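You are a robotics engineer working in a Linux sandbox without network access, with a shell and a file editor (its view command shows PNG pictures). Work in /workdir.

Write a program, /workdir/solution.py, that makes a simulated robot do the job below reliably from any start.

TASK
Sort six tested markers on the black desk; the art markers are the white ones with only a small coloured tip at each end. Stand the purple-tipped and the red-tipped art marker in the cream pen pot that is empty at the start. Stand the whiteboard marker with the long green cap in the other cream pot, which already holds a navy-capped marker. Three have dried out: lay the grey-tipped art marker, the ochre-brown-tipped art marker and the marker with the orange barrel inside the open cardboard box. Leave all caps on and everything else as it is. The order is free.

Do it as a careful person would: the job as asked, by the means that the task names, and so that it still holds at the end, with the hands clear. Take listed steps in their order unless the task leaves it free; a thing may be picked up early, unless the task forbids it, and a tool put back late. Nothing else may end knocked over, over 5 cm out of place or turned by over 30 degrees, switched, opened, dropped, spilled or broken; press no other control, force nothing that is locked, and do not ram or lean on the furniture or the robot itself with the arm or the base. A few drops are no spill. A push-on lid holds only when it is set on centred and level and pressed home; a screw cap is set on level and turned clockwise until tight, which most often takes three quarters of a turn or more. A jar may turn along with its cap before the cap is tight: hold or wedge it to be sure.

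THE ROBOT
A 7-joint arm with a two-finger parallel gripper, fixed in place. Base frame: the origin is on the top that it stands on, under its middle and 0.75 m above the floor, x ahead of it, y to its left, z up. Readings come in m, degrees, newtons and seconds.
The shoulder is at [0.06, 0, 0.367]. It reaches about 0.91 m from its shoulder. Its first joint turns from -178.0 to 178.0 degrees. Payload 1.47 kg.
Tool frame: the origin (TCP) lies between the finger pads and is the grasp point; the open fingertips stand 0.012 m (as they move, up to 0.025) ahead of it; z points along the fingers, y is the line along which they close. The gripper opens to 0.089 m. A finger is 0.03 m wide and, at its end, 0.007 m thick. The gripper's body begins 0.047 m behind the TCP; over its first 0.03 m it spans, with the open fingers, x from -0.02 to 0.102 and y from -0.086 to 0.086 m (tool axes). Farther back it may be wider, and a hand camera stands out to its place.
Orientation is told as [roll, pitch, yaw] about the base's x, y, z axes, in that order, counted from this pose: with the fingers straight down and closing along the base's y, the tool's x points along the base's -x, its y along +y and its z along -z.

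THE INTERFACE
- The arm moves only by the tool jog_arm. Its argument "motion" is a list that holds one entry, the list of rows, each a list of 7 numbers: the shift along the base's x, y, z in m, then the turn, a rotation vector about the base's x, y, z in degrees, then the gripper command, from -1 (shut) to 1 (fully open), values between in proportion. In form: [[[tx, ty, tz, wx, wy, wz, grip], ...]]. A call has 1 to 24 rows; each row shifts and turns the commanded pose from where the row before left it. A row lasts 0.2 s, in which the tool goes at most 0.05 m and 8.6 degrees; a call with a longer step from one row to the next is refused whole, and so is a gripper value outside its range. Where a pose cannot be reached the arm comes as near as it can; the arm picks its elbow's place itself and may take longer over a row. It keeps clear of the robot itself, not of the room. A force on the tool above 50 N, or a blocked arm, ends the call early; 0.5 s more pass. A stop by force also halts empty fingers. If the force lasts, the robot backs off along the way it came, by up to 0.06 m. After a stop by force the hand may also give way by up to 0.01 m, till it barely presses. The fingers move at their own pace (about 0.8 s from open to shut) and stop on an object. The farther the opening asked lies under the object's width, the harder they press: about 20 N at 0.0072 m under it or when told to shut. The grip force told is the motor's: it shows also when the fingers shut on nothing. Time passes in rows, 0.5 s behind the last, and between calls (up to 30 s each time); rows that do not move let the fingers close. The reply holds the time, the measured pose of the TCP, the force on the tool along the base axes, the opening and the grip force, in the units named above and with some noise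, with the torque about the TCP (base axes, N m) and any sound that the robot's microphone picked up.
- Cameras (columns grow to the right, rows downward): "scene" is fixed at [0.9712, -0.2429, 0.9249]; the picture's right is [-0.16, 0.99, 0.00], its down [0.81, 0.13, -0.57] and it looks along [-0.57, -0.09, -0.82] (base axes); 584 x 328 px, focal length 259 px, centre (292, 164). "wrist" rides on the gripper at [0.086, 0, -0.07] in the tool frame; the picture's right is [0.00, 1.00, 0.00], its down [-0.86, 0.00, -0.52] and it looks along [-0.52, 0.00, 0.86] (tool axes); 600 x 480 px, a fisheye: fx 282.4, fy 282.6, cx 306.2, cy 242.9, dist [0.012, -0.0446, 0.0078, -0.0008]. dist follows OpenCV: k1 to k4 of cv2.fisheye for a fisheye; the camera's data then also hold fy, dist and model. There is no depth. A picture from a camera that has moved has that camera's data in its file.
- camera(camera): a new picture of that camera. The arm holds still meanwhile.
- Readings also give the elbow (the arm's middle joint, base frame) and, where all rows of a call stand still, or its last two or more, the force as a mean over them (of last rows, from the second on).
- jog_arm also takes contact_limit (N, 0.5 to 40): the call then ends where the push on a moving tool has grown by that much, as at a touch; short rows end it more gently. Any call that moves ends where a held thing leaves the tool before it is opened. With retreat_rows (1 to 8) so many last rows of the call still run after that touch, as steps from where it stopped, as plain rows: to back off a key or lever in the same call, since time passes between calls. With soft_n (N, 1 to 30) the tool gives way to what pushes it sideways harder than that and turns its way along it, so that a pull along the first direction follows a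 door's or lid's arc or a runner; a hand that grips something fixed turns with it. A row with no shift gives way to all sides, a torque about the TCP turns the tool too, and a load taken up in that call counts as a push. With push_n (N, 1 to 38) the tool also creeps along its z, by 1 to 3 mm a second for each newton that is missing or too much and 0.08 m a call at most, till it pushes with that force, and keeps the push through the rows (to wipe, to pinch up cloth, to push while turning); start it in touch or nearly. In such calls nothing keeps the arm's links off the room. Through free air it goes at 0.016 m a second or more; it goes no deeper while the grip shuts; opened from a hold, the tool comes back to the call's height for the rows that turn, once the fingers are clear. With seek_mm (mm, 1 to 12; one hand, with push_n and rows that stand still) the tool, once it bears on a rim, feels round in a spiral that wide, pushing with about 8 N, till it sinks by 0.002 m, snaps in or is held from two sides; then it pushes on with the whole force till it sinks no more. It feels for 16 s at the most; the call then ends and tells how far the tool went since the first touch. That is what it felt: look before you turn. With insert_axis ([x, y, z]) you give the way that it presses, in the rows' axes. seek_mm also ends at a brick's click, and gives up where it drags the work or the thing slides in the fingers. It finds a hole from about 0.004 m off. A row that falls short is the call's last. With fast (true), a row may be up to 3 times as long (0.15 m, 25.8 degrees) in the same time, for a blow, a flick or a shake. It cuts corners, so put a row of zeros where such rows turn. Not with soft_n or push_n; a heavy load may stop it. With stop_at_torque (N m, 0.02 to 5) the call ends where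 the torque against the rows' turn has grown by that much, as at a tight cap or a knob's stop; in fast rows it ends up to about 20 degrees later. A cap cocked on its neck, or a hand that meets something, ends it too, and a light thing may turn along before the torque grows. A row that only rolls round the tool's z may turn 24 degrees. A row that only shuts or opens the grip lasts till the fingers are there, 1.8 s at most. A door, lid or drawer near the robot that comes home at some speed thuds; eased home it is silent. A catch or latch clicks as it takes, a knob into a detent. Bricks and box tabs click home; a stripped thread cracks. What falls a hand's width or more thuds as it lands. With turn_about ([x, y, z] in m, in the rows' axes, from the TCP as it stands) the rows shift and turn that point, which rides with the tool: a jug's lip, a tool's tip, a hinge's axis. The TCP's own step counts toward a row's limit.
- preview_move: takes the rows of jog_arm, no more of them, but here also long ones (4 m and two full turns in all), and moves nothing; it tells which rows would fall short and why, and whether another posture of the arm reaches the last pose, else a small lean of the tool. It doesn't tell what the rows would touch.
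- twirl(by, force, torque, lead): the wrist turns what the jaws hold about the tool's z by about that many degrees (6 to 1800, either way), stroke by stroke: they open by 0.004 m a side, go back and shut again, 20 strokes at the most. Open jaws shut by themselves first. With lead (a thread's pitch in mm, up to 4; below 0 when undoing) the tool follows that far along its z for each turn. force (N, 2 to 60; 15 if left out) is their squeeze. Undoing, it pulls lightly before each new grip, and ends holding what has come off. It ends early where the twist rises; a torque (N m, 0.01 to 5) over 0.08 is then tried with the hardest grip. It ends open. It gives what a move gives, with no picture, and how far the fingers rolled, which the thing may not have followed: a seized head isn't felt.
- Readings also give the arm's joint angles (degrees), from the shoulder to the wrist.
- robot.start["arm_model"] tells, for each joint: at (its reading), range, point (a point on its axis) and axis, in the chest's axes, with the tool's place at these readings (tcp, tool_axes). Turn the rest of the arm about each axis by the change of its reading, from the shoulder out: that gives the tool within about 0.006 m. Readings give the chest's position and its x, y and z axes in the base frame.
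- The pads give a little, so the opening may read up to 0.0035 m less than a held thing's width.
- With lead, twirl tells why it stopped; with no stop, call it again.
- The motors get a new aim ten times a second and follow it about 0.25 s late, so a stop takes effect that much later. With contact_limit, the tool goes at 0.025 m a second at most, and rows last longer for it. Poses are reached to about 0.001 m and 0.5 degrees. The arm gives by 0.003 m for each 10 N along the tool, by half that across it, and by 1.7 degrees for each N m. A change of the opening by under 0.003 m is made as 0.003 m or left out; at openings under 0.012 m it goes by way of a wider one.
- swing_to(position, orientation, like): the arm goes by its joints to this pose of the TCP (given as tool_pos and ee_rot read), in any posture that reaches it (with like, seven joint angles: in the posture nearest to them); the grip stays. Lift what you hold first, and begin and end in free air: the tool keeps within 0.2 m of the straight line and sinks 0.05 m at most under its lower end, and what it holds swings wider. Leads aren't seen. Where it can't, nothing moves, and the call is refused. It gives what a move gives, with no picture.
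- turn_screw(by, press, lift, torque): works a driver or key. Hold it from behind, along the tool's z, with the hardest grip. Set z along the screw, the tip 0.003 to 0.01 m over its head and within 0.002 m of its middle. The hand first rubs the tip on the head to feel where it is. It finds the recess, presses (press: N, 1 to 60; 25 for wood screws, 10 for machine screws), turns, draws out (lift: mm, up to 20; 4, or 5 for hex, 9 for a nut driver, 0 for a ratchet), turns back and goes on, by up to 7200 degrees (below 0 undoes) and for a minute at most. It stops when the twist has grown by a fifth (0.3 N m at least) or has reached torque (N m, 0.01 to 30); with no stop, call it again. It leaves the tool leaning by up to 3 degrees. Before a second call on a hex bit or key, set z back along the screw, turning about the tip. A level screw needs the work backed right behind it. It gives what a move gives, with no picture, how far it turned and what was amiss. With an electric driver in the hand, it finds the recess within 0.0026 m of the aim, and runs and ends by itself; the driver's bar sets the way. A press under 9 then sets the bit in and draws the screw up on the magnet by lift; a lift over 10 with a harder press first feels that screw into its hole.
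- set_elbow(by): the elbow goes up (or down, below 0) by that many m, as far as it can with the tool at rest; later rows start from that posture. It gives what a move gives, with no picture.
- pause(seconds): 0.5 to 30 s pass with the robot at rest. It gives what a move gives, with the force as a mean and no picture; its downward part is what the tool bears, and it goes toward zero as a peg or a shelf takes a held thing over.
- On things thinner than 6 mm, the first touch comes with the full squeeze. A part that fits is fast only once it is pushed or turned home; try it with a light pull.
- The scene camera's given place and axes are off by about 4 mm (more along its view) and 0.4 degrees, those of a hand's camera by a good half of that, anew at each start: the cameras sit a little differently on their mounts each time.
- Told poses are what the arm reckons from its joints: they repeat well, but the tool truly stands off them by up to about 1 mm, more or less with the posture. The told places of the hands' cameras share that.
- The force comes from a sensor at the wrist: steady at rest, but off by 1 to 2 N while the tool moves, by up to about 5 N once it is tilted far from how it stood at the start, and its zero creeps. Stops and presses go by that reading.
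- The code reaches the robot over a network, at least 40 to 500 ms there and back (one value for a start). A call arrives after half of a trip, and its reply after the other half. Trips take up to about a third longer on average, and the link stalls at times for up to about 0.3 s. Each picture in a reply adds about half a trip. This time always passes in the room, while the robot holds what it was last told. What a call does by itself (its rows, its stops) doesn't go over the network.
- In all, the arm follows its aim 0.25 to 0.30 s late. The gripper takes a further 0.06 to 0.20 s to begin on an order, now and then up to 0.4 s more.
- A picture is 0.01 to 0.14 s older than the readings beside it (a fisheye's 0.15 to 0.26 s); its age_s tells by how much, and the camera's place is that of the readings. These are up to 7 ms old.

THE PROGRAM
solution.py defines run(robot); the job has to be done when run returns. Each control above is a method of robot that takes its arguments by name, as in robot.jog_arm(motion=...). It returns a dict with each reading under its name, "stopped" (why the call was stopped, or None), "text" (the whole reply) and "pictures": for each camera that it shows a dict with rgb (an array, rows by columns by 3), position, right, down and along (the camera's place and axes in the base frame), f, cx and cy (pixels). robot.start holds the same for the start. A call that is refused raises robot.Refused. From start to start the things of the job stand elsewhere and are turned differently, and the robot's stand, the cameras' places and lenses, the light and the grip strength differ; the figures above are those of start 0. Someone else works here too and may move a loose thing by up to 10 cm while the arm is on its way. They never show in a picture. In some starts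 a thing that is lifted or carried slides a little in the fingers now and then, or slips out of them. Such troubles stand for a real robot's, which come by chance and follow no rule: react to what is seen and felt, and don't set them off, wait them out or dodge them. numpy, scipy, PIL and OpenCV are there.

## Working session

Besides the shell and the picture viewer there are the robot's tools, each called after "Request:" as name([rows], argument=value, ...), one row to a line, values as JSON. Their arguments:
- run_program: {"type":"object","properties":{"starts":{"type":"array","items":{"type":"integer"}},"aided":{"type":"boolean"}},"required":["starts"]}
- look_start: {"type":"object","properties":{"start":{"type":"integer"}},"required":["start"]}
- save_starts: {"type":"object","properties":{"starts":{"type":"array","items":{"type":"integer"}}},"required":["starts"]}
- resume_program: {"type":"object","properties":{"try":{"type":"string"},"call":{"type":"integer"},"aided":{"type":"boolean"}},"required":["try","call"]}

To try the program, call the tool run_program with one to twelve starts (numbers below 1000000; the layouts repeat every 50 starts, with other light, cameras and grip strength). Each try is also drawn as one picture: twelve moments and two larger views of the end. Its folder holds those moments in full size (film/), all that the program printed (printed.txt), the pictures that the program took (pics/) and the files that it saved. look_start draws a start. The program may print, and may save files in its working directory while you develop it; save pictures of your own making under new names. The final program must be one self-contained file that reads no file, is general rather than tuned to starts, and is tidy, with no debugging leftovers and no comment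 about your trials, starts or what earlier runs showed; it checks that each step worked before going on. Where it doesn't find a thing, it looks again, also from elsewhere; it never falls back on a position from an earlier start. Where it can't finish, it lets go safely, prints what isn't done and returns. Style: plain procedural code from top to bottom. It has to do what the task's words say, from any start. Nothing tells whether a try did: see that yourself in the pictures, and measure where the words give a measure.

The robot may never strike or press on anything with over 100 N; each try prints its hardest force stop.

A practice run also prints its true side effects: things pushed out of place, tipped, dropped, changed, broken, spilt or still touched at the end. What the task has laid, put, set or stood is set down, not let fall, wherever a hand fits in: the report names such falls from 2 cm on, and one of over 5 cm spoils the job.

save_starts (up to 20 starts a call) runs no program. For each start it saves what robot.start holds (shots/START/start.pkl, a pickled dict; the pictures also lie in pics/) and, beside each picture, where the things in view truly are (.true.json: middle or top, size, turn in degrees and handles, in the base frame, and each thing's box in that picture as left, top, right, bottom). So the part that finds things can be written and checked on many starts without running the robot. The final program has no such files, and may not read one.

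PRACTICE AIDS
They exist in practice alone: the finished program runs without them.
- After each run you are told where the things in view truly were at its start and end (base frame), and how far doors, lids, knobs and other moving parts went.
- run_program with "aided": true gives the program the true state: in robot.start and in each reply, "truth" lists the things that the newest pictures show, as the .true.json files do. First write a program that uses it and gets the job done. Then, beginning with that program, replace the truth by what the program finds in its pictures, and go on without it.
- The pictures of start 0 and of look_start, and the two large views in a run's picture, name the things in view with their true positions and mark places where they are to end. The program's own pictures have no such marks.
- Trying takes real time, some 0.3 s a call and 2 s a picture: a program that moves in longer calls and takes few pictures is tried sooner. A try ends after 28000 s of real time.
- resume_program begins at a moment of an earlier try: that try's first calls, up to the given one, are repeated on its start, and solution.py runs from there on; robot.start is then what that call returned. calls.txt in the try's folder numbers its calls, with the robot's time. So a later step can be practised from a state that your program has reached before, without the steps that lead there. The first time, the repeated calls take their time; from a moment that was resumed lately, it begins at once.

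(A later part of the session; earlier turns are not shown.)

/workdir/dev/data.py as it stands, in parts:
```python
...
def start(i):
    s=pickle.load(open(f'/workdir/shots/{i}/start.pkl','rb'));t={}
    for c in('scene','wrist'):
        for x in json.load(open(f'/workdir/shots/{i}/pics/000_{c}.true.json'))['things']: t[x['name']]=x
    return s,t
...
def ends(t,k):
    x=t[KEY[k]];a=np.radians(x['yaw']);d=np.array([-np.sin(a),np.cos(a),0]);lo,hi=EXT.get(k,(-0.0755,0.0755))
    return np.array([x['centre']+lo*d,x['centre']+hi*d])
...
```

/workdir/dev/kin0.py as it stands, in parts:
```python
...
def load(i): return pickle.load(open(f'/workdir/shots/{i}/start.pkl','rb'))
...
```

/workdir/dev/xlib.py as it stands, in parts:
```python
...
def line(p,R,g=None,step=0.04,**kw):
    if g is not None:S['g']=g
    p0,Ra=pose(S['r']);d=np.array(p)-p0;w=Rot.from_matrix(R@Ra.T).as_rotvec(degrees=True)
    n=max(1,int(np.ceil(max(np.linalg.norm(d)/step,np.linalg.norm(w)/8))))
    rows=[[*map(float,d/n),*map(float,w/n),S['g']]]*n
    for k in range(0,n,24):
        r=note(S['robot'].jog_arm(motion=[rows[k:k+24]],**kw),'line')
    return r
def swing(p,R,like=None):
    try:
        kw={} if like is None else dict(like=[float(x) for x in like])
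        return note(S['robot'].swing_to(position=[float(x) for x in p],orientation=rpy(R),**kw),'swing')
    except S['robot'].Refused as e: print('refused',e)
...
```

```bash
mkdir -p /workdir/dev/parts; cd /workdir; cat > dev/parts/0_head.py <<'E'
"""Sort six markers on a desk into two pen pots and a cardboard box.

Things are found by fitting their known shapes to the camera pictures. Grips, set-down poses and
paths are searched with a model of the arm and the hand. Lengths are in metres and angles in
radians, in the base frame unless a name says otherwise. The desk top is the plane z = 0.
"""
import cv2
import numpy as np
from scipy.spatial import ConvexHull
from scipy.spatial.transform import Rotation

# ---------------------------------------------------------------- the things of the job

GOALS = {'purple': 'empty pot', 'red': 'empty pot', 'green': 'navy pot',
         'grey': 'box', 'brown': 'box', 'orange': 'box'}
POTS = ('empty pot', 'navy pot')

# A marker is kept as its two ends, the capped one last. 'body' is the stretch of the barrel and
# 'tips' are the coloured stretches, measured from the first end; 'hue' is the colour of the tips.
ART = {'length': 0.151, 'radius': 0.0073, 'barrel': 'white', 'body': (0.006, 0.145),
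       'tips': ((0.001, 0.004), (0.147, 0.150))}
MARKERS = {
    'purple': dict(ART, hue=(0.35, -0.65)),
    'red': dict(ART, hue=(1.30, 0.00)),
    'brown': dict(ART, hue=(0.38, 0.55)),
    'grey': dict(ART, hue=(0.00, 0.00)),
    'green': {'length': 0.132, 'radius': 0.008, 'barrel': 'white', 'body': (0.008, 0.098),
              'tips': ((0.002, 0.006), (0.103, 0.127)), 'hue': (-0.90, 0.60)},
    'orange': {'length': 0.147, 'radius': 0.008, 'barrel': 'orange', 'body': (0.008, 0.117),
               'tips': ((0.002, 0.005), (0.122, 0.142)), 'hue': (0.00, 0.00)},
    'navy': {'length': 0.140, 'radius': 0.0085, 'barrel': 'white', 'body': (0.008, 0.102),
             'tips': ((0.108, 0.118), (0.122, 0.136)), 'hue': (0.00, -1.10)},
}

POT_HEIGHT, POT_FLOOR, POT_TOP_RADIUS, POT_FOOT_RADIUS = 0.113, 0.004, 0.0435, 0.0385
BOX_HALF, BOX_HEIGHT, BOX_FLOOR, BOX_WALL = np.array([0.0875, 0.0525]), 0.045, 0.003, 0.003

UP = np.array([0.0, 0.0, 1.0])
RANDOM = np.random.default_rng(0)


# ---------------------------------------------------------------- small helpers

def dot(a, b):
    return np.einsum('...i,...i->...', a, b)


def norm(v):
    return np.sqrt(dot(v, v))


def unit(v):
    return v / (norm(v)[..., None] + 1e-12)


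def vector(x, y, z):
    return np.stack(np.broadcast_arrays(x, y, z), -1)


def level(yaw):
    """The horizontal unit vector with this heading."""
    return vector(np.cos(yaw), np.sin(yaw), 0.0)


def ramp(x, zero, one):
    return np.clip((x - zero) / (one - zero), 0, 1)


def shortfall(x, wanted, scale):
    """A cost that is 0 down to `wanted` and 1 at `scale` below it."""
    return (np.maximum(wanted - x, 0) / scale) ** 2


def search(cost, low, high, count=400, rounds=10, seeds=None):
    """Minimise a vectorised cost within bounds by resampling ever closer round the best trials."""
    low, high = np.asarray(low, float), np.asarray(high, float)
    trials = RANDOM.uniform(low, high, (2 * count, len(low)))
    if seeds is not None:
        trials = np.vstack([np.clip(seeds, low, high), trials])
    costs = cost(trials)
    for spread in np.geomspace(0.15, 0.008, rounds):
        best = np.argsort(costs)[:max(count // 20, 4)]
        steps = RANDOM.normal(size=(count, len(low))) * RANDOM.uniform(0.2, 1, (count, 1))
        fresh = np.clip(trials[RANDOM.choice(best, count)] + spread * (high - low) * steps, low, high)
        trials, costs = np.vstack([trials[best], fresh]), np.concatenate([costs[best], cost(fresh)])
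    return trials[np.argmin(costs)], costs.min()


E
cat > dev/parts/1_see.py <<'E'
# ---------------------------------------------------------------- pictures

def white_of(picture):
    """The colour that white things have in this camera."""
    pixels = picture['rgb'].reshape(-1, 3).astype(float)
    least, most = pixels.min(1), pixels.max(1)
    neutral = (most < 250) & (most - least < 0.25 * most)
    bright = np.percentile(least[neutral], 97)
    white = np.median(pixels[neutral & (least > 0.75 * bright)], 0)
    return white * bright / white.mean()


def hue_of(rgb):
    """Red over green and green over blue, relative to the brightness."""
    return -np.diff(rgb, axis=-1) / (rgb.mean(-1, keepdims=True) + 0.05)


def make_view(picture, white):
    """A picture with one map per material; glare and what shows no desk are NaN."""
    raw = picture['rgb']
    rgb = cv2.GaussianBlur(raw.astype(np.float32), (0, 0), 0.6) / white.astype(np.float32)
    hue = hue_of(cv2.GaussianBlur(rgb, (0, 0), 0.8))
    glare = cv2.morphologyEx((raw.min(2) > 240).astype(np.uint8), cv2.MORPH_OPEN, np.ones((4, 4)))
    blind = cv2.dilate(glare, np.ones((5, 5))) > 0
    if 'dist' in picture:
        rows, columns = np.indices(blind.shape)
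        blind |= (rows > 418) | (np.hypot(columns - picture['cx'], rows - picture['cy']) > 295)
    rgb[blind] = np.nan
    light, red, yellow = rgb.mean(2), hue[..., 0], hue[..., 1]
    cream = ramp(yellow, 0.03, 0.08) * ramp(yellow, 0.30, 0.22) * ramp(red, 0.17, 0.11) * ramp(red, -0.03, 0.02)
    card = ramp(yellow, 0.13, 0.22) * ramp(red, 0.12, 0.20) * ramp(red, 0.60, 0.45)
    return dict(picture, rgb=rgb, light=light, white=np.minimum(rgb.min(2), 1.1),
                orange=np.clip(rgb[..., 0] - 1.6 * rgb[..., 2], 0, 1) * ramp(yellow, 0.1, 0.3) * 2,
                cream=cream * ramp(light, 0.15, 0.45), card=card * ramp(light, 0.08, 0.25))


def pixels_of(view, points):
    """Where points lie in the picture, as columns and rows."""
    rays = points - view['position']
    x, y, z = rays @ view['right'], rays @ view['down'], rays @ view['along']
    if 'dist' in view:
        off = np.hypot(x, y) + 1e-9
        angle = np.minimum(np.arctan2(off, z), 1.3)
        scale = angle * np.polyval([*view['dist'][::-1], 1], angle ** 2) / off
    else:
        scale = 1 / np.maximum(z, 0.01)
    return view['cx'] + view['f'] * x * scale, view['cy'] + view.get('fy', view['f']) * y * scale


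def sample(view, key, points):
    """The values of a map where the points appear."""
    columns, rows = (c.reshape(len(points), -1).astype(np.float32) for c in pixels_of(view, points))
    values = cv2.remap(view[key], columns, rows, cv2.INTER_LINEAR, borderValue=(np.nan,) * 4)
    return values.reshape(points.shape[:-1] + view[key].shape[2:])


def seen_mean(values, share=0.6):
    """The mean of each trial's visible samples, lowered when less than that share is visible."""
    values = values.reshape(len(values), -1)
    return np.nansum(values, 1) / np.maximum(np.isfinite(values).sum(1), share * values.shape[1])


def pixel_size(view, points):
    return norm(points - view['position']) / view['f']


def edge_step(view, key, points, outward, wide):
    """How much a map falls across an outline, taken both closely and more widely."""
    near = 1.2 * pixel_size(view, points)[..., None]
    steps = [sample(view, key, points - d * outward) - sample(view, key, points + d * outward)
             for d in (near, np.maximum(wide, 1.5 * near))]
    return (steps[0] + steps[1]) / 2


# ---------------------------------------------------------------- how well a shape fits a view

def pot_score(view, places):
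    """Cream inside the outline of a pot, none outside, and the dark ring along its near rim."""
    foot = vector(places[:, 0], places[:, 1], 0.0)[:, None]
    to_camera = view['position'] - foot
    facing = np.arctan2(to_camera[..., 1], to_camera[..., 0])
    taper = (POT_TOP_RADIUS - POT_FOOT_RADIUS) / POT_HEIGHT
    spread = (POT_FOOT_RADIUS + taper * view['position'][2]) / (norm(to_camera[..., :2]) + 1e-6)
    limb = np.arccos(np.minimum(spread, 1))
    steps = np.linspace(-1, 1, 14)
    turns = np.hstack([0.8 * limb * steps[::2], np.pi + (np.pi - limb) * steps, limb * np.sign(steps)])
    heights = np.hstack([np.full(7, 0.002), np.full(14, POT_HEIGHT - 0.004), 0.1 * np.abs(steps)])
    radii = POT_FOOT_RADIUS + taper * heights - 0.0015 * (heights > 0.105)
    outward = level(facing + turns)
    outline = foot + radii[:, None] * outward + heights[:, None] * UP
    edges = seen_mean(edge_step(view, 'cream', outline, outward, 0.006), 0.4)
    outward = level(facing + 1.1 * steps)
    ring = foot + 0.0445 * outward + (POT_HEIGHT - 0.003) * UP
    inside = sample(view, 'light', ring - 0.010 * outward)
    dark = 1 - sample(view, 'light', ring) / (inside + 0.05)
    rim = seen_mean(ramp(dark, 0, 0.7) * sample(view, 'cream', ring - 0.012 * outward))
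    return 0.7 * edges + 0.3 * rim


def box_points(poses, local):
    """Points given in the box's own frame, for each pose (x, y, yaw)."""
    long, across = level(poses[:, 2])[:, None], level(poses[:, 2] + np.pi / 2)[:, None]
    middle = vector(poses[:, 0], poses[:, 1], 0.0)[:, None]
    return middle + local[..., :1] * long + local[..., 1:2] * across + local[..., 2:] * UP


def box_score(view, poses):
    """Cardboard inside the outline of the box and none outside."""
    long, short = np.linspace(-0.85, 0.85, 7), np.linspace(-0.75, 0.75, 5)
    local = np.vstack([vector(long, side, 0.0) for side in (-1, 1)] + [vector(side, short, 0.0) for side in (-1, 1)])
    foot = box_points(poses, local * [*BOX_HALF, 0])
    outward = box_points(poses * [0, 0, 1], np.trunc(local))
    from_outside = dot(view['position'] - foot, outward) > 0
    outline = foot + np.where(from_outside, 0, BOX_HEIGHT)[..., None] * UP
    edges = seen_mean(edge_step(view, 'card', outline, outward, 0.008), 0.7)
    filled = seen_mean(sample(view, 'card', box_points(poses, local * [0.05, 0.02, 0] + BOX_HEIGHT * UP)))
    return edges * ramp(filled, 0.1, 0.45)


def marker_scores(view, name, ends):
    """How well a marker's outline fits between these ends, and the hue found at its tips."""
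    kind = MARKERS[name]
    key, radius, (first, last) = kind['barrel'], kind['radius'], kind['body']
    along = unit(ends[:, 1] - ends[:, 0])[:, None]
    tips = np.concatenate([np.linspace(*stretch, 3) for stretch in kind['tips']])
    stations = np.concatenate([np.linspace(first + 0.004, last - 0.004, 12), [first, last], tips])
    axis = ends[:, :1] + stations[:, None] * along
    side = unit(np.cross(along, axis - view['position']))
    skin = axis + radius * np.cross(along, side)
    barrel = sample(view, key, axis[:, :12])
    scale = np.maximum(seen_mean(barrel, 0.3), 0.3)[:, None]
    flanks = [edge_step(view, key, axis[:, :12] + s * 0.9 * radius * side[:, :12], s * side[:, :12], 0.003)
              for s in (-1, 1)]
    sides = seen_mean(np.tanh(np.hstack(flanks) / scale / 0.5))
    stops = edge_step(view, key, skin[:, 12:14], along * [[-1], [1]], 0.004)
    stops = seen_mean(np.tanh(stops / scale / 0.5), 0.7)
    filled = seen_mean(ramp(barrel, 0.15, 0.35))
    tip_points = (axis[:, 14:] + skin[:, 14:]) / 2
    return filled * (0.65 * sides + 0.35 * stops), hue_of(sample(view, 'rgb', tip_points))


E
cat > dev/build.sh <<'E'
cd /workdir; cat dev/parts/*.py > dev/sol.py
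E
sh dev/build.sh; cat > dev/t_see1.py <<'E'
import sys,time;sys.path.insert(0,'/workdir/dev')
from sol import *;import data
np.set_printoptions(precision=3,suppress=True,linewidth=200)
def peaks(view,score,grid,n,apart):
    s=np.concatenate([score(view,g) for g in np.array_split(grid,len(grid)//4000+1)]);out=[]
    for _ in range(n):
        k=s.argmax();span=np.array([0.015,0.015,0.2])[:grid.shape[1]]
        x,c=search(lambda X:-score(view,X),grid[k]-span,grid[k]+span,100,6);out.append((x,-c));s[norm(grid[:,:2]-x[:2])<apart]=-1
    return out
g=np.mgrid[0:1.1:0.008,-0.8:0.9:0.008].reshape(2,-1).T
for cam in('scene','wrist'):
  for i in range(0,40,1 if cam=='scene' else 3):
    s,t=data.start(i);p=s['pictures'][cam];v=make_view(p,white_of(p));t0=time.time()
    gg=g[np.nan_to_num(sample(v,'cream',vector(g[:,0],g[:,1],0.1)[:,None]+0.02*level(np.arange(6.)))).mean(1)>0.2]
    P=peaks(v,pot_score,gg,3,0.07);T=[data.pot(t,n) for n in('front','back')]
    gb=g[np.nan_to_num(sample(v,'card',vector(g[:,0],g[:,1],0.04)[:,None]+0.02*level(np.arange(6.)))).mean(1)>0.5]
    gb=np.vstack([np.c_[gb,np.full(len(gb),a)] for a in np.arange(0,np.pi,0.17)])
    B=peaks(v,box_score,gb,2,0.1) if len(gb) else [];b=data.box(t)
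    print(cam,i,'pots',' '.join('%.2f/%.0f'%(c,1e3*min(norm(x-y) for y in T)) for x,c in P),'| box',' '.join('%.2f/%.0f/%.0f'%(c,1e3*norm(x[:2]-b[:2]),(np.degrees(x[2]-b[2])+90)%180-90) for x,c in B),'%.1fs'%(time.time()-t0))
E
python3 dev/t_see1.py
```

```text
scene 0 pots 0.52/7 0.55/7 0.41/697 | box 0.91/9/1 0.29/78/-4 0.2s
scene 1 pots 0.91/16 0.70/15 0.38/97 | box 0.93/11/-0 0.18/542/17 0.1s
scene 2 pots 0.82/9 0.66/10 0.35/82 | box 0.95/9/0 0.40/100/0 0.1s
scene 3 pots 0.72/5 0.51/5 0.17/386 | box 0.91/5/0 0.17/432/-33 0.2s
scene 4 pots 0.76/16 0.55/18 0.39/88 | box 0.85/19/0 0.31/74/-4 0.2s
scene 5 pots 0.83/13 0.67/16 0.40/88 | box 0.88/16/0 0.28/90/4 0.1s
scene 6 pots 0.89/8 0.66/10 0.38/95 | box 0.79/12/-1 0.16/362/-32 0.2s
scene 7 pots 0.81/5 0.55/4 0.41/92 | box 0.86/9/-0 0.30/142/-28 0.2s
scene 8 pots 0.79/9 0.62/10 0.42/84 | box 0.77/8/1 0.25/88/-2 0.2s
scene 9 pots 0.87/7 0.67/7 0.36/115 | box 0.84/6/-1 0.36/85/1 0.1s
scene 10 pots 0.58/10 0.66/10 0.34/79 | box 0.65/14/-0 0.31/646/21 0.2s
scene 11 pots 0.79/9 0.67/8 0.42/82 | box 0.81/11/-1 0.23/548/-1 0.1s
scene 12 pots 0.86/3 0.69/5 0.37/106 | box 0.87/8/-1 0.30/78/-1 0.1s
scene 13 pots 0.78/17 0.69/15 0.43/108 | box 0.92/10/-1 0.24/579/40 0.1s
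scene 14 pots 0.89/6 0.68/8 0.39/88 | box 0.89/5/1 0.19/87/-90 0.1s
scene 15 pots 0.65/11 0.59/12 0.37/65 | box 0.92/17/1 0.33/70/-3 0.2s
scene 16 pots 0.92/11 0.66/13 0.39/96 | box 0.93/10/0 0.29/87/-2 0.1s
scene 17 pots 0.66/15 0.66/17 0.42/72 | box 0.91/10/0 0.26/85/3 0.1s
scene 18 pots 0.74/3 0.59/2 0.31/65 | box 0.93/3/0 0.27/92/-5 0.1s
scene 19 pots 0.86/3 0.66/4 0.38/99 | box 0.90/4/-0 0.15/366/-9 0.1s
scene 20 pots 0.68/10 0.56/10 0.21/343 | box 0.86/12/1 0.16/418/7 0.2s
scene 21 pots 0.83/8 0.71/9 0.36/70 | box 0.88/8/-0 0.20/98/-33 0.1s
scene 22 pots 0.66/11 0.56/12 0.22/351 | box 0.84/17/-0 0.26/76/-78 0.1s
scene 23 pots 0.72/2 0.59/2 0.31/60 | box 0.94/3/-0 0.29/88/5 0.1s
scene 24 pots 0.72/6 0.57/7 0.23/391 | box 0.84/15/-0 0.28/105/-3 0.1s
scene 25 pots 0.76/6 0.82/5 0.39/95 | box 0.96/6/-0 0.32/87/1 0.1s
scene 26 pots 0.70/7 0.87/6 0.39/68 | box 0.86/6/0 0.12/79/82 0.1s
scene 27 pots 0.76/16 0.35/86 0.30/105 | box 0.88/13/0 0.39/104/-0 0.1s
scene 28 pots 0.71/12 0.49/14 0.22/899 | box 0.84/16/-1 0.24/94/3 0.2s
scene 29 pots 0.62/6 0.55/6 0.21/608 | box 0.91/7/0 0.17/455/-30 0.2s
scene 30 pots 0.79/3 0.72/2 0.39/83 | box 0.94/5/1 0.30/93/2 0.1s
scene 31 pots 0.79/10 0.80/8 0.37/118 | box 0.94/6/-0 0.20/513/8 0.1s
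scene 32 pots 0.83/12 0.71/13 0.43/84 | box 0.95/11/0 0.25/602/38 0.1s
scene 33 pots 0.77/14 0.87/11 0.38/116 | box 0.92/12/0 0.17/552/13 0.1s
scene 34 pots 0.88/12 0.65/13 0.40/75 | box 0.83/18/0 0.21/600/31 0.1s
scene 35 pots 0.93/5 0.75/6 0.35/131 | box 0.89/6/0 0.18/454/-9 0.1s
scene 36 pots 0.59/11 0.58/9 0.36/81 | box 0.85/6/1 0.15/96/-47 0.2s
scene 37 pots 0.89/2 0.75/1 0.40/87 | box 0.94/2/-0 0.29/87/2 0.1s
scene 38 pots 0.75/7 0.73/7 0.42/87 | box 0.95/6/-0 0.19/569/-5 0.1s
scene 39 pots 0.71/2 0.65/2 0.37/100 | box 0.83/3/1 0.15/627/80 0.2s
wrist 0 pots 0.77/3 0.53/4 0.32/170 | box 0.93/4/-0 0.29/93/0 0.2s
wrist 3 pots 0.62/9 0.62/6 0.30/115 | box 0.82/3/-1 0.23/430/-38 0.2s
wrist 6 pots 0.80/1 0.48/3 0.29/367 | box 0.77/1/1 0.45/50/88 0.2s
wrist 9 pots 0.61/0 0.34/136 0.22/585 | box 0.89/3/0 0.19/65/67 0.2s
wrist 12 pots 0.57/4 0.33/86 0.27/84 | box 0.83/5/-0 0.19/76/48 0.2s
wrist 15 pots 0.69/4 0.61/5 0.36/89 | box 0.77/6/0 0.26/86/2 0.1s
wrist 18 pots 0.71/3 0.64/2 0.29/127 | box 0.82/3/0 0.16/466/58 0.2s
wrist 21 pots 0.63/9 0.44/9 0.25/374 | box 0.75/1/0 0.18/74/-41 0.2s
wrist 24 pots 0.54/6 0.45/5 0.18/703 | box 0.29/48/2 0.14/555/-49 0.1s
wrist 27 pots 0.74/5 0.67/5 0.33/78 | box 0.82/3/1 0.12/89/48 0.2s
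wrist 30 pots 0.69/1 0.58/2 0.34/88 | box 0.73/1/0 0.27/85/-1 0.2s
wrist 33 pots 0.69/2 0.63/1 0.35/99 | box 0.80/2/1 0.18/80/-15 0.2s
wrist 36 pots 0.47/4 0.46/2 0.16/614 | box 0.22/24/-16 0.17/500/-61 0.1s
wrist 39 pots 0.50/1 0.32/3 0.20/613 | box 0.30/603/-0 0.11/605/5 0.1s
```

```bash
cd /workdir; cat >> dev/parts/1_see.py <<'E'
def lying(name, poses, height=0.0):
    """The ends of a marker lying flat at each pose (x, y, yaw)."""
    kind = MARKERS[name]
    middle = vector(poses[:, 0], poses[:, 1], height + kind['radius'])
    return middle[:, None] + level(poses[:, 2])[:, None] * [[-kind['length'] / 2], [kind['length'] / 2]]


def bars_in(view, key, middle, span, count):
    """Poses (x, y, yaw) of the clearest marker-wide bars of a map, seen from above."""
    step = 0.002
    ticks = np.arange(-span, span, step)
    top = np.nan_to_num(sample(view, key, vector(middle[0] + ticks, middle[1] + ticks[:, None], 0.008)))
    size, centre = top.shape, ((len(ticks) - 1) / 2,) * 2
    yaws, strengths = np.arange(0, np.pi, np.pi / 36), []
    for yaw in yaws:
        turn = cv2.getRotationMatrix2D(centre, np.degrees(yaw), 1)
        lines = cv2.blur(cv2.warpAffine(top, turn, size), (45, 1))
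        core, gaps = cv2.blur(lines, (1, 3)), cv2.erode(lines, np.ones((4, 1)))
        bar = core - np.maximum(np.roll(gaps, 5, 0), np.roll(gaps, -5, 0))
        strengths.append(cv2.warpAffine(bar, turn, size, flags=cv2.WARP_INVERSE_MAP | cv2.INTER_LINEAR))
    strength, heading, bars = np.max(strengths, 0), yaws[np.argmax(strengths, 0)], []
    while len(bars) < count and strength.max() > 0.05:
        row, column = np.unravel_index(strength.argmax(), size)
        yaw = heading[row, column]
        bars.append([middle[0] + ticks[column], middle[1] + ticks[row], yaw])
        reach = np.array([np.cos(yaw), np.sin(yaw)]) * 0.06 / step
        cv2.line(strength, *(np.rint([column, row] + s * reach).astype(int).tolist() for s in (-1, 1)), 0, 7)
    return np.reshape(bars, (-1, 3))


E
sh dev/build.sh; cat > dev/t_see2.py <<'E'
import sys,time,pickle;sys.path.insert(0,'/workdir/dev')
from sol import *;import data
np.set_printoptions(precision=2,suppress=True,linewidth=200)
L4=pickle.load(open('/workdir/runs/004_start2/log.pkl','rb'));L6=pickle.load(open('/workdir/runs/006_start2/log.pkl','rb'))
s,t=data.start(2);W=white_of(s['pictures']['wrist'])
V=[('2/%d'%k,L4[k][2]['pictures']['wrist'],W,t) for k in (0,2,3)]+[('paper',L6[7][2]['pictures']['wrist'],W,None)]
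for i in (6,7,0,12,17,25,33,11):
    s,t=data.start(i);p=s['pictures']['wrist'];V.append((str(i),p,white_of(p),t))
for tag,p,W,t in V:
    v=make_view(p,W);print(tag,p['position'])
    for n in GOALS:
        if t is None:
            if n not in('purple','green'):continue
            x0=np.array([0.569,0.271,np.pi/2] if n=='purple' else [0.48,0.288,np.pi/2])
        else:
            e=data.ends(t,n);d=e[1]-e[0];x0=np.array([*e.mean(0)[:2],np.arctan2(d[1],d[0])])
        sp=np.array([0.012,0.012,0.1])
        x,c=search(lambda X:-marker_scores(v,n,lying(n,X))[0],x0-sp,x0+sp,100,6)
        h=marker_scores(v,n,lying(n,x[None]))[1][0]
        B=bars_in(v,MARKERS[n]['barrel'],x0,0.3,60);dd=[k for k,b in enumerate(B) if abs(dot(b[:2]-x[:2],level(x[2]+np.pi/2)[:2]))<0.006 and norm(b[:2]-x[:2])<0.04 and abs(np.sin(b[2]-x[2]))<0.15]
        print('  %-6s %.2f'%(n,-c),'along %.1f across %.1f yaw %.1f'%(1e3*dot(x[:2]-x0[:2],level(x0[2])[:2]),1e3*dot(x[:2]-x0[:2],level(x0[2]+np.pi/2)[:2]),np.degrees(x[2]-x0[2])),h[:3].mean(0),h[3:].mean(0),'bar',dd[:1],len(B))
E
python3 dev/t_see2.py
```

```text
2/0 [0.61 0.05 0.4 ]
  purple 0.87 along -0.8 across 0.5 yaw 0.3 [ 0.23 -0.37] [ 0.27 -0.45] bar [0] 60
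  red    0.90 along 0.1 across 0.7 yaw 0.1 [0.85 0.03] [1.1  0.02] bar [1] 60
  green  0.90 along -0.5 across -0.6 yaw -0.4 [-0.41  0.36] [-0.71  0.55] bar [2] 60
  grey   0.86 along -1.0 across -0.9 yaw -0.3 [-0.    0.03] [-0.02  0.04] bar [4] 60
  brown  0.90 along -1.2 across -0.3 yaw -0.3 [0.21 0.31] [0.24 0.43] bar [3] 60
  orange 0.86 along -0.9 across -0.1 yaw -0.6 [0.09 0.1 ] [0.03 0.04] bar [0] 24
2/2 [0.72 0.05 0.3 ]
  purple 0.86 along -1.6 across -1.5 yaw -0.0 [ 0.23 -0.38] [ 0.3  -0.51] bar [0] 60
  red    0.90 along -1.8 across 1.2 yaw -0.1 [ 1.25 -0.  ] [1.05 0.01] bar [3] 60
  green  0.88 along -0.7 across -1.9 yaw -0.3 [-0.47  0.42] [-0.72  0.55] bar [2] 60
  grey   0.84 along -1.3 across -2.7 yaw -0.2 [0.01 0.03] [-0.02  0.05] bar [4] 60
  brown  0.87 along -1.5 across -2.0 yaw 0.1 [0.22 0.31] [0.26 0.44] bar [1] 60
  orange 0.93 along -1.8 across -0.9 yaw -0.4 [0.05 0.06] [0.03 0.04] bar [0] 25
2/3 [0.74 0.05 0.18]
  purple 0.62 along -3.0 across 0.5 yaw 0.1 [ 0.28 -0.47] [0.04 0.04] bar [1] 60
  red    0.45 along -3.5 across 5.7 yaw 1.7 [0.86 0.03] [-0.01  0.08] bar [4] 60
  green  0.85 along -1.6 across 0.8 yaw -0.6 [-0.66  0.54] [-0.7   0.55] bar [1] 60
  grey   0.77 along -4.5 across -3.5 yaw -0.2 [0.   0.03] [0.01 0.04] bar [3] 60
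  brown  0.78 along -3.7 across -1.4 yaw -1.2 [0.2  0.29] [0.16 0.26] bar [0] 60
  orange 0.00 along 8.1 across -5.3 yaw 5.2 [nan nan] [nan nan] bar [] 2
paper [0.59 0.29 0.3 ]
  purple 0.51 along -2.4 across 1.5 yaw 2.0 [ 0.18 -0.33] [ 0.26 -0.49] bar [29] 60
  green  0.58 along -2.2 across 2.6 yaw 0.6 [-0.27  0.23] [-0.74  0.54] bar [31] 60
6 [0.38 0.03 0.4 ]
  purple 0.89 along 0.1 across 1.2 yaw -0.0 [ 0.22 -0.47] [ 0.22 -0.47] bar [1] 60
  red    0.87 along 0.8 across -1.7 yaw 0.2 [0.32 0.  ] [ 1.26 -0.04] bar [0] 60
  green  0.86 along 0.6 across -0.7 yaw -0.9 [-0.34  0.25] [-0.74  0.49] bar [2] 60
  grey   0.85 along 0.5 across 0.5 yaw -0.2 [-0.   -0.03] [-0.04  0.  ] bar [5] 60
  brown  0.89 along -0.2 across 2.0 yaw -0.5 [0.17 0.26] [0.18 0.29] bar [6] 60
  orange 0.86 along -0.1 across 1.3 yaw -0.1 [0.04 0.03] [ 0.02 -0.01] bar [0] 19
7 [0.32 0.08 0.5 ]
  purple 0.87 along -0.5 across 2.9 yaw -0.1 [ 0.18 -0.35] [ 0.19 -0.41] bar [1] 60
  red    0.86 along 2.2 across -0.4 yaw 0.2 [0.39 0.  ] [ 1.03 -0.02] bar [0] 60
  green  0.87 along 0.3 across 1.3 yaw 0.1 [-0.28  0.23] [-0.64  0.46] bar [2] 60
  grey   0.84 along -0.3 across 2.4 yaw -0.1 [-0.02  0.  ] [-0.02 -0.01] bar [6] 60
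  brown  0.86 along 0.0 across 2.7 yaw -0.3 [0.12 0.16] [0.15 0.23] bar [5] 60
  orange 0.85 along -0.9 across 4.5 yaw 0.5 [0.11 0.1 ] [0.02 0.04] bar [0] 19
0 [-0.01 -0.51  0.5 ]
  purple 0.88 along -2.6 across 2.1 yaw 0.4 [ 0.25 -0.56] [ 0.03 -0.08] bar [0] 60
  red    0.88 along 2.5 across 2.8 yaw -0.2 [ 0.49 -0.02] [ 0.93 -0.02] bar [0] 60
  green  0.86 along -2.9 across 2.6 yaw 0.6 [-0.56  0.37] [-0.53  0.35] bar [2] 60
  grey   0.85 along -2.6 across 3.1 yaw 0.5 [-0.03 -0.04] [ 0. -0.] bar [5] 60
  brown  0.87 along -2.6 across 3.2 yaw 0.6 [0.18 0.35] [0.04 0.12] bar [3] 60
  orange 0.85 along -2.7 across 3.5 yaw 0.5 [0.15 0.2 ] [0.06 0.12] bar [0] 22
12 [0.37 0.18 0.43]
  purple 0.89 along -3.4 across 1.2 yaw -0.1 [ 0.21 -0.34] [ 0.28 -0.5 ] bar [0] 60
  red    0.70 along -0.4 across 6.3 yaw -3.3 [0.18 0.04] [1.08 0.  ] bar [4] 60
  green  0.85 along -2.8 across -0.2 yaw 0.1 [-0.36  0.31] [-0.67  0.53] bar [1] 60
  grey   0.87 along -3.5 across 0.9 yaw -0.1 [-0.01  0.04] [-0.02  0.05] bar [5] 60
  brown  0.89 along -3.0 across 1.1 yaw -0.2 [0.14 0.21] [0.25 0.42] bar [2] 60
  orange 0.84 along -2.1 across 1.1 yaw 2.2 [0.14 0.23] [-0.02  0.07] bar [0] 35
17 [0.37 0.1  0.42]
  purple 0.85 along -1.2 across 3.3 yaw -0.5 [ 0.23 -0.43] [ 0.23 -0.52] bar [0] 60
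  red    0.75 along 4.3 across 0.3 yaw 0.1 [0.31 0.03] [ 1.18 -0.02] bar [2] 60
  green  0.85 along -1.3 across 2.4 yaw -0.9 [-0.39  0.29] [-0.66  0.47] bar [1] 60
  grey   0.82 along -2.5 across 3.8 yaw -0.2 [-0.03  0.02] [-0.03  0.05] bar [5] 60
  brown  0.86 along -2.2 across 3.9 yaw -0.3 [0.13 0.22] [0.19 0.28] bar [4] 60
  orange 0.83 along -0.6 across 3.7 yaw 0.4 [0.13 0.07] [-0.02  0.04] bar [0] 19
25 [0.39 0.01 0.48]
  purple 0.88 along 0.5 across 1.7 yaw -0.1 [ 0.23 -0.36] [ 0.2  -0.35] bar [1] 60
  red    0.85 along 2.1 across -0.9 yaw -0.1 [0.31 0.04] [1.12 0.  ] bar [0] 60
  green  0.85 along 1.0 across -0.0 yaw -0.0 [-0.28  0.26] [-0.57  0.45] bar [4] 60
  grey   0.84 along -0.6 across 1.0 yaw -0.4 [0.01 0.04] [0.01 0.05] bar [3] 60
  brown  0.86 along -0.8 across 2.0 yaw -0.7 [0.21 0.28] [0.17 0.26] bar [5] 60
  orange 0.83 along 0.6 across 0.1 yaw -2.4 [0.1 0.1] [0.05 0.07] bar [0] 17
33 [ 0.33 -0.03  0.5 ]
  purple 0.90 along -1.2 across 2.3 yaw -0.1 [ 0.23 -0.49] [ 0.13 -0.29] bar [1] 60
  red    0.85 along 1.1 across 1.7 yaw -0.0 [ 0.37 -0.01] [ 1.   -0.04] bar [0] 60
  green  0.84 along -0.1 across 1.1 yaw -0.0 [-0.38  0.27] [-0.6   0.42] bar [5] 60
  grey   0.84 along -1.1 across 0.5 yaw -0.8 [-0.01 -0.01] [-0.01 -0.  ] bar [4] 60
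  brown  0.88 along -1.3 across 1.5 yaw -0.2 [0.15 0.23] [0.11 0.24] bar [3] 60
  orange 0.84 along -2.0 across 2.7 yaw -1.0 [0.04 0.02] [0.04 0.06] bar [0] 19
11 [0.18 0.29 0.42]
  purple 0.83 along -2.6 across 0.8 yaw 0.3 [ 0.13 -0.4 ] [ 0.13 -0.33] bar [7] 60
  red    0.80 along 1.4 across 1.5 yaw -0.1 [ 1.   -0.03] [ 0.19 -0.03] bar [0] 60
  green  0.83 along -1.6 across 2.6 yaw 0.2 [-0.34  0.19] [-0.72  0.45] bar [3] 60
  grey   0.80 along -2.8 across 2.6 yaw 0.1 [-0.05 -0.04] [-0.06 -0.04] bar [1] 60
  brown  0.83 along -2.2 across 1.7 yaw 0.3 [0.13 0.25] [0.13 0.24] bar [2] 60
  orange 0.83 along -3.4 across 0.7 yaw 1.6 [0.05 0.05] [0.   0.04] bar [0] 15
```

```bash
cd /workdir; ls; ls dev dev/parts runs; cat dev/build.sh; cat dev/parts/0_head.py
```

```text
dev
pics
runs
shots
solution.py
start0
view
dev:
build.sh
data.py
kin0.py
mont.py
parts
sol.py
t_see1.py
t_see2.py
vlib.py
x1.py
x2.py
x3.py
xlib.py

dev/parts:
0_head.py
1_see.py

runs:
002_start1
004_start2
005_start2
006_start2
cd /workdir; cat dev/parts/*.py > dev/sol.py
"""Sort six markers on a desk into two pen pots and a cardboard box.

Things are found by fitting their known shapes to the camera pictures. Grips, set-down poses and
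paths are searched with a model of the arm and the hand. Lengths are in metres and angles in
radians, in the base frame unless a name says otherwise. The desk top is the plane z = 0.
"""
import cv2
import numpy as np
from scipy.spatial import ConvexHull
from scipy.spatial.transform import Rotation

# ---------------------------------------------------------------- the things of the job

GOALS = {'purple': 'empty pot', 'red': 'empty pot', 'green': 'navy pot',
         'grey': 'box', 'brown': 'box', 'orange': 'box'}
POTS = ('empty pot', 'navy pot')

# A marker is kept as its two ends, the capped one last. 'body' is the stretch of the barrel and
# 'tips' are the coloured stretches, measured from the first end; 'hue' is the colour of the tips.
ART = {'length': 0.151, 'radius': 0.0073, 'barrel': 'white', 'body': (0.006, 0.145),
       'tips': ((0.001, 0.004), (0.147, 0.150))}
MARKERS = {
    'purple': dict(ART, hue=(0.35, -0.65)),
    'red': dict(ART, hue=(1.30, 0.00)),
    'brown': dict(ART, hue=(0.38, 0.55)),
    'grey': dict(ART, hue=(0.00, 0.00)),
    'green': {'length': 0.132, 'radius': 0.008, 'barrel': 'white', 'body': (0.008, 0.098),
              'tips': ((0.002, 0.006), (0.103, 0.127)), 'hue': (-0.90, 0.60)},
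    'orange': {'length': 0.147, 'radius': 0.008, 'barrel': 'orange', 'body': (0.008, 0.117),
               'tips': ((0.002, 0.005), (0.122, 0.142)), 'hue': (0.00, 0.00)},
    'navy': {'length': 0.140, 'radius': 0.0085, 'barrel': 'white', 'body': (0.008, 0.102),
             'tips': ((0.108, 0.118), (0.122, 0.136)), 'hue': (0.00, -1.10)},
}

POT_HEIGHT, POT_FLOOR, POT_TOP_RADIUS, POT_FOOT_RADIUS = 0.113, 0.004, 0.0435, 0.0385
BOX_HALF, BOX_HEIGHT, BOX_FLOOR, BOX_WALL = np.array([0.0875, 0.0525]), 0.045, 0.003, 0.003

UP = np.array([0.0, 0.0, 1.0])
RANDOM = np.random.default_rng(0)


# ---------------------------------------------------------------- small helpers

def dot(a, b):
    return np.einsum('...i,...i->...', a, b)


def norm(v):
    return np.sqrt(dot(v, v))


def unit(v):
    return v / (norm(v)[..., None] + 1e-12)


def vector(x, y, z):
    return np.stack(np.broadcast_arrays(x, y, z), -1)


def level(yaw):
    """The horizontal unit vector with this heading."""
    return vector(np.cos(yaw), np.sin(yaw), 0.0)


def ramp(x, zero, one):
    return np.clip((x - zero) / (one - zero), 0, 1)


def shortfall(x, wanted, scale):
    """A cost that is 0 down to `wanted` and 1 at `scale` below it."""
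    return (np.maximum(wanted - x, 0) / scale) ** 2


def search(cost, low, high, count=400, rounds=10, seeds=None):
    """Minimise a vectorised cost within bounds by resampling ever closer round the best trials."""
    low, high = np.asarray(low, float), np.asarray(high, float)
    trials = RANDOM.uniform(low, high, (2 * count, len(low)))
    if seeds is not None:
        trials = np.vstack([np.clip(seeds, low, high), trials])
    costs = cost(trials)
    for spread in np.geomspace(0.15, 0.008, rounds):
        best = np.argsort(costs)[:max(count // 20, 4)]
        steps = RANDOM.normal(size=(count, len(low))) * RANDOM.uniform(0.2, 1, (count, 1))
        fresh = np.clip(trials[RANDOM.choice(best, count)] + spread * (high - low) * steps, low, high)
        trials, costs = np.vstack([trials[best], fresh]), np.concatenate([costs[best], cost(fresh)])
    return trials[np.argmin(costs)], costs.min()
```

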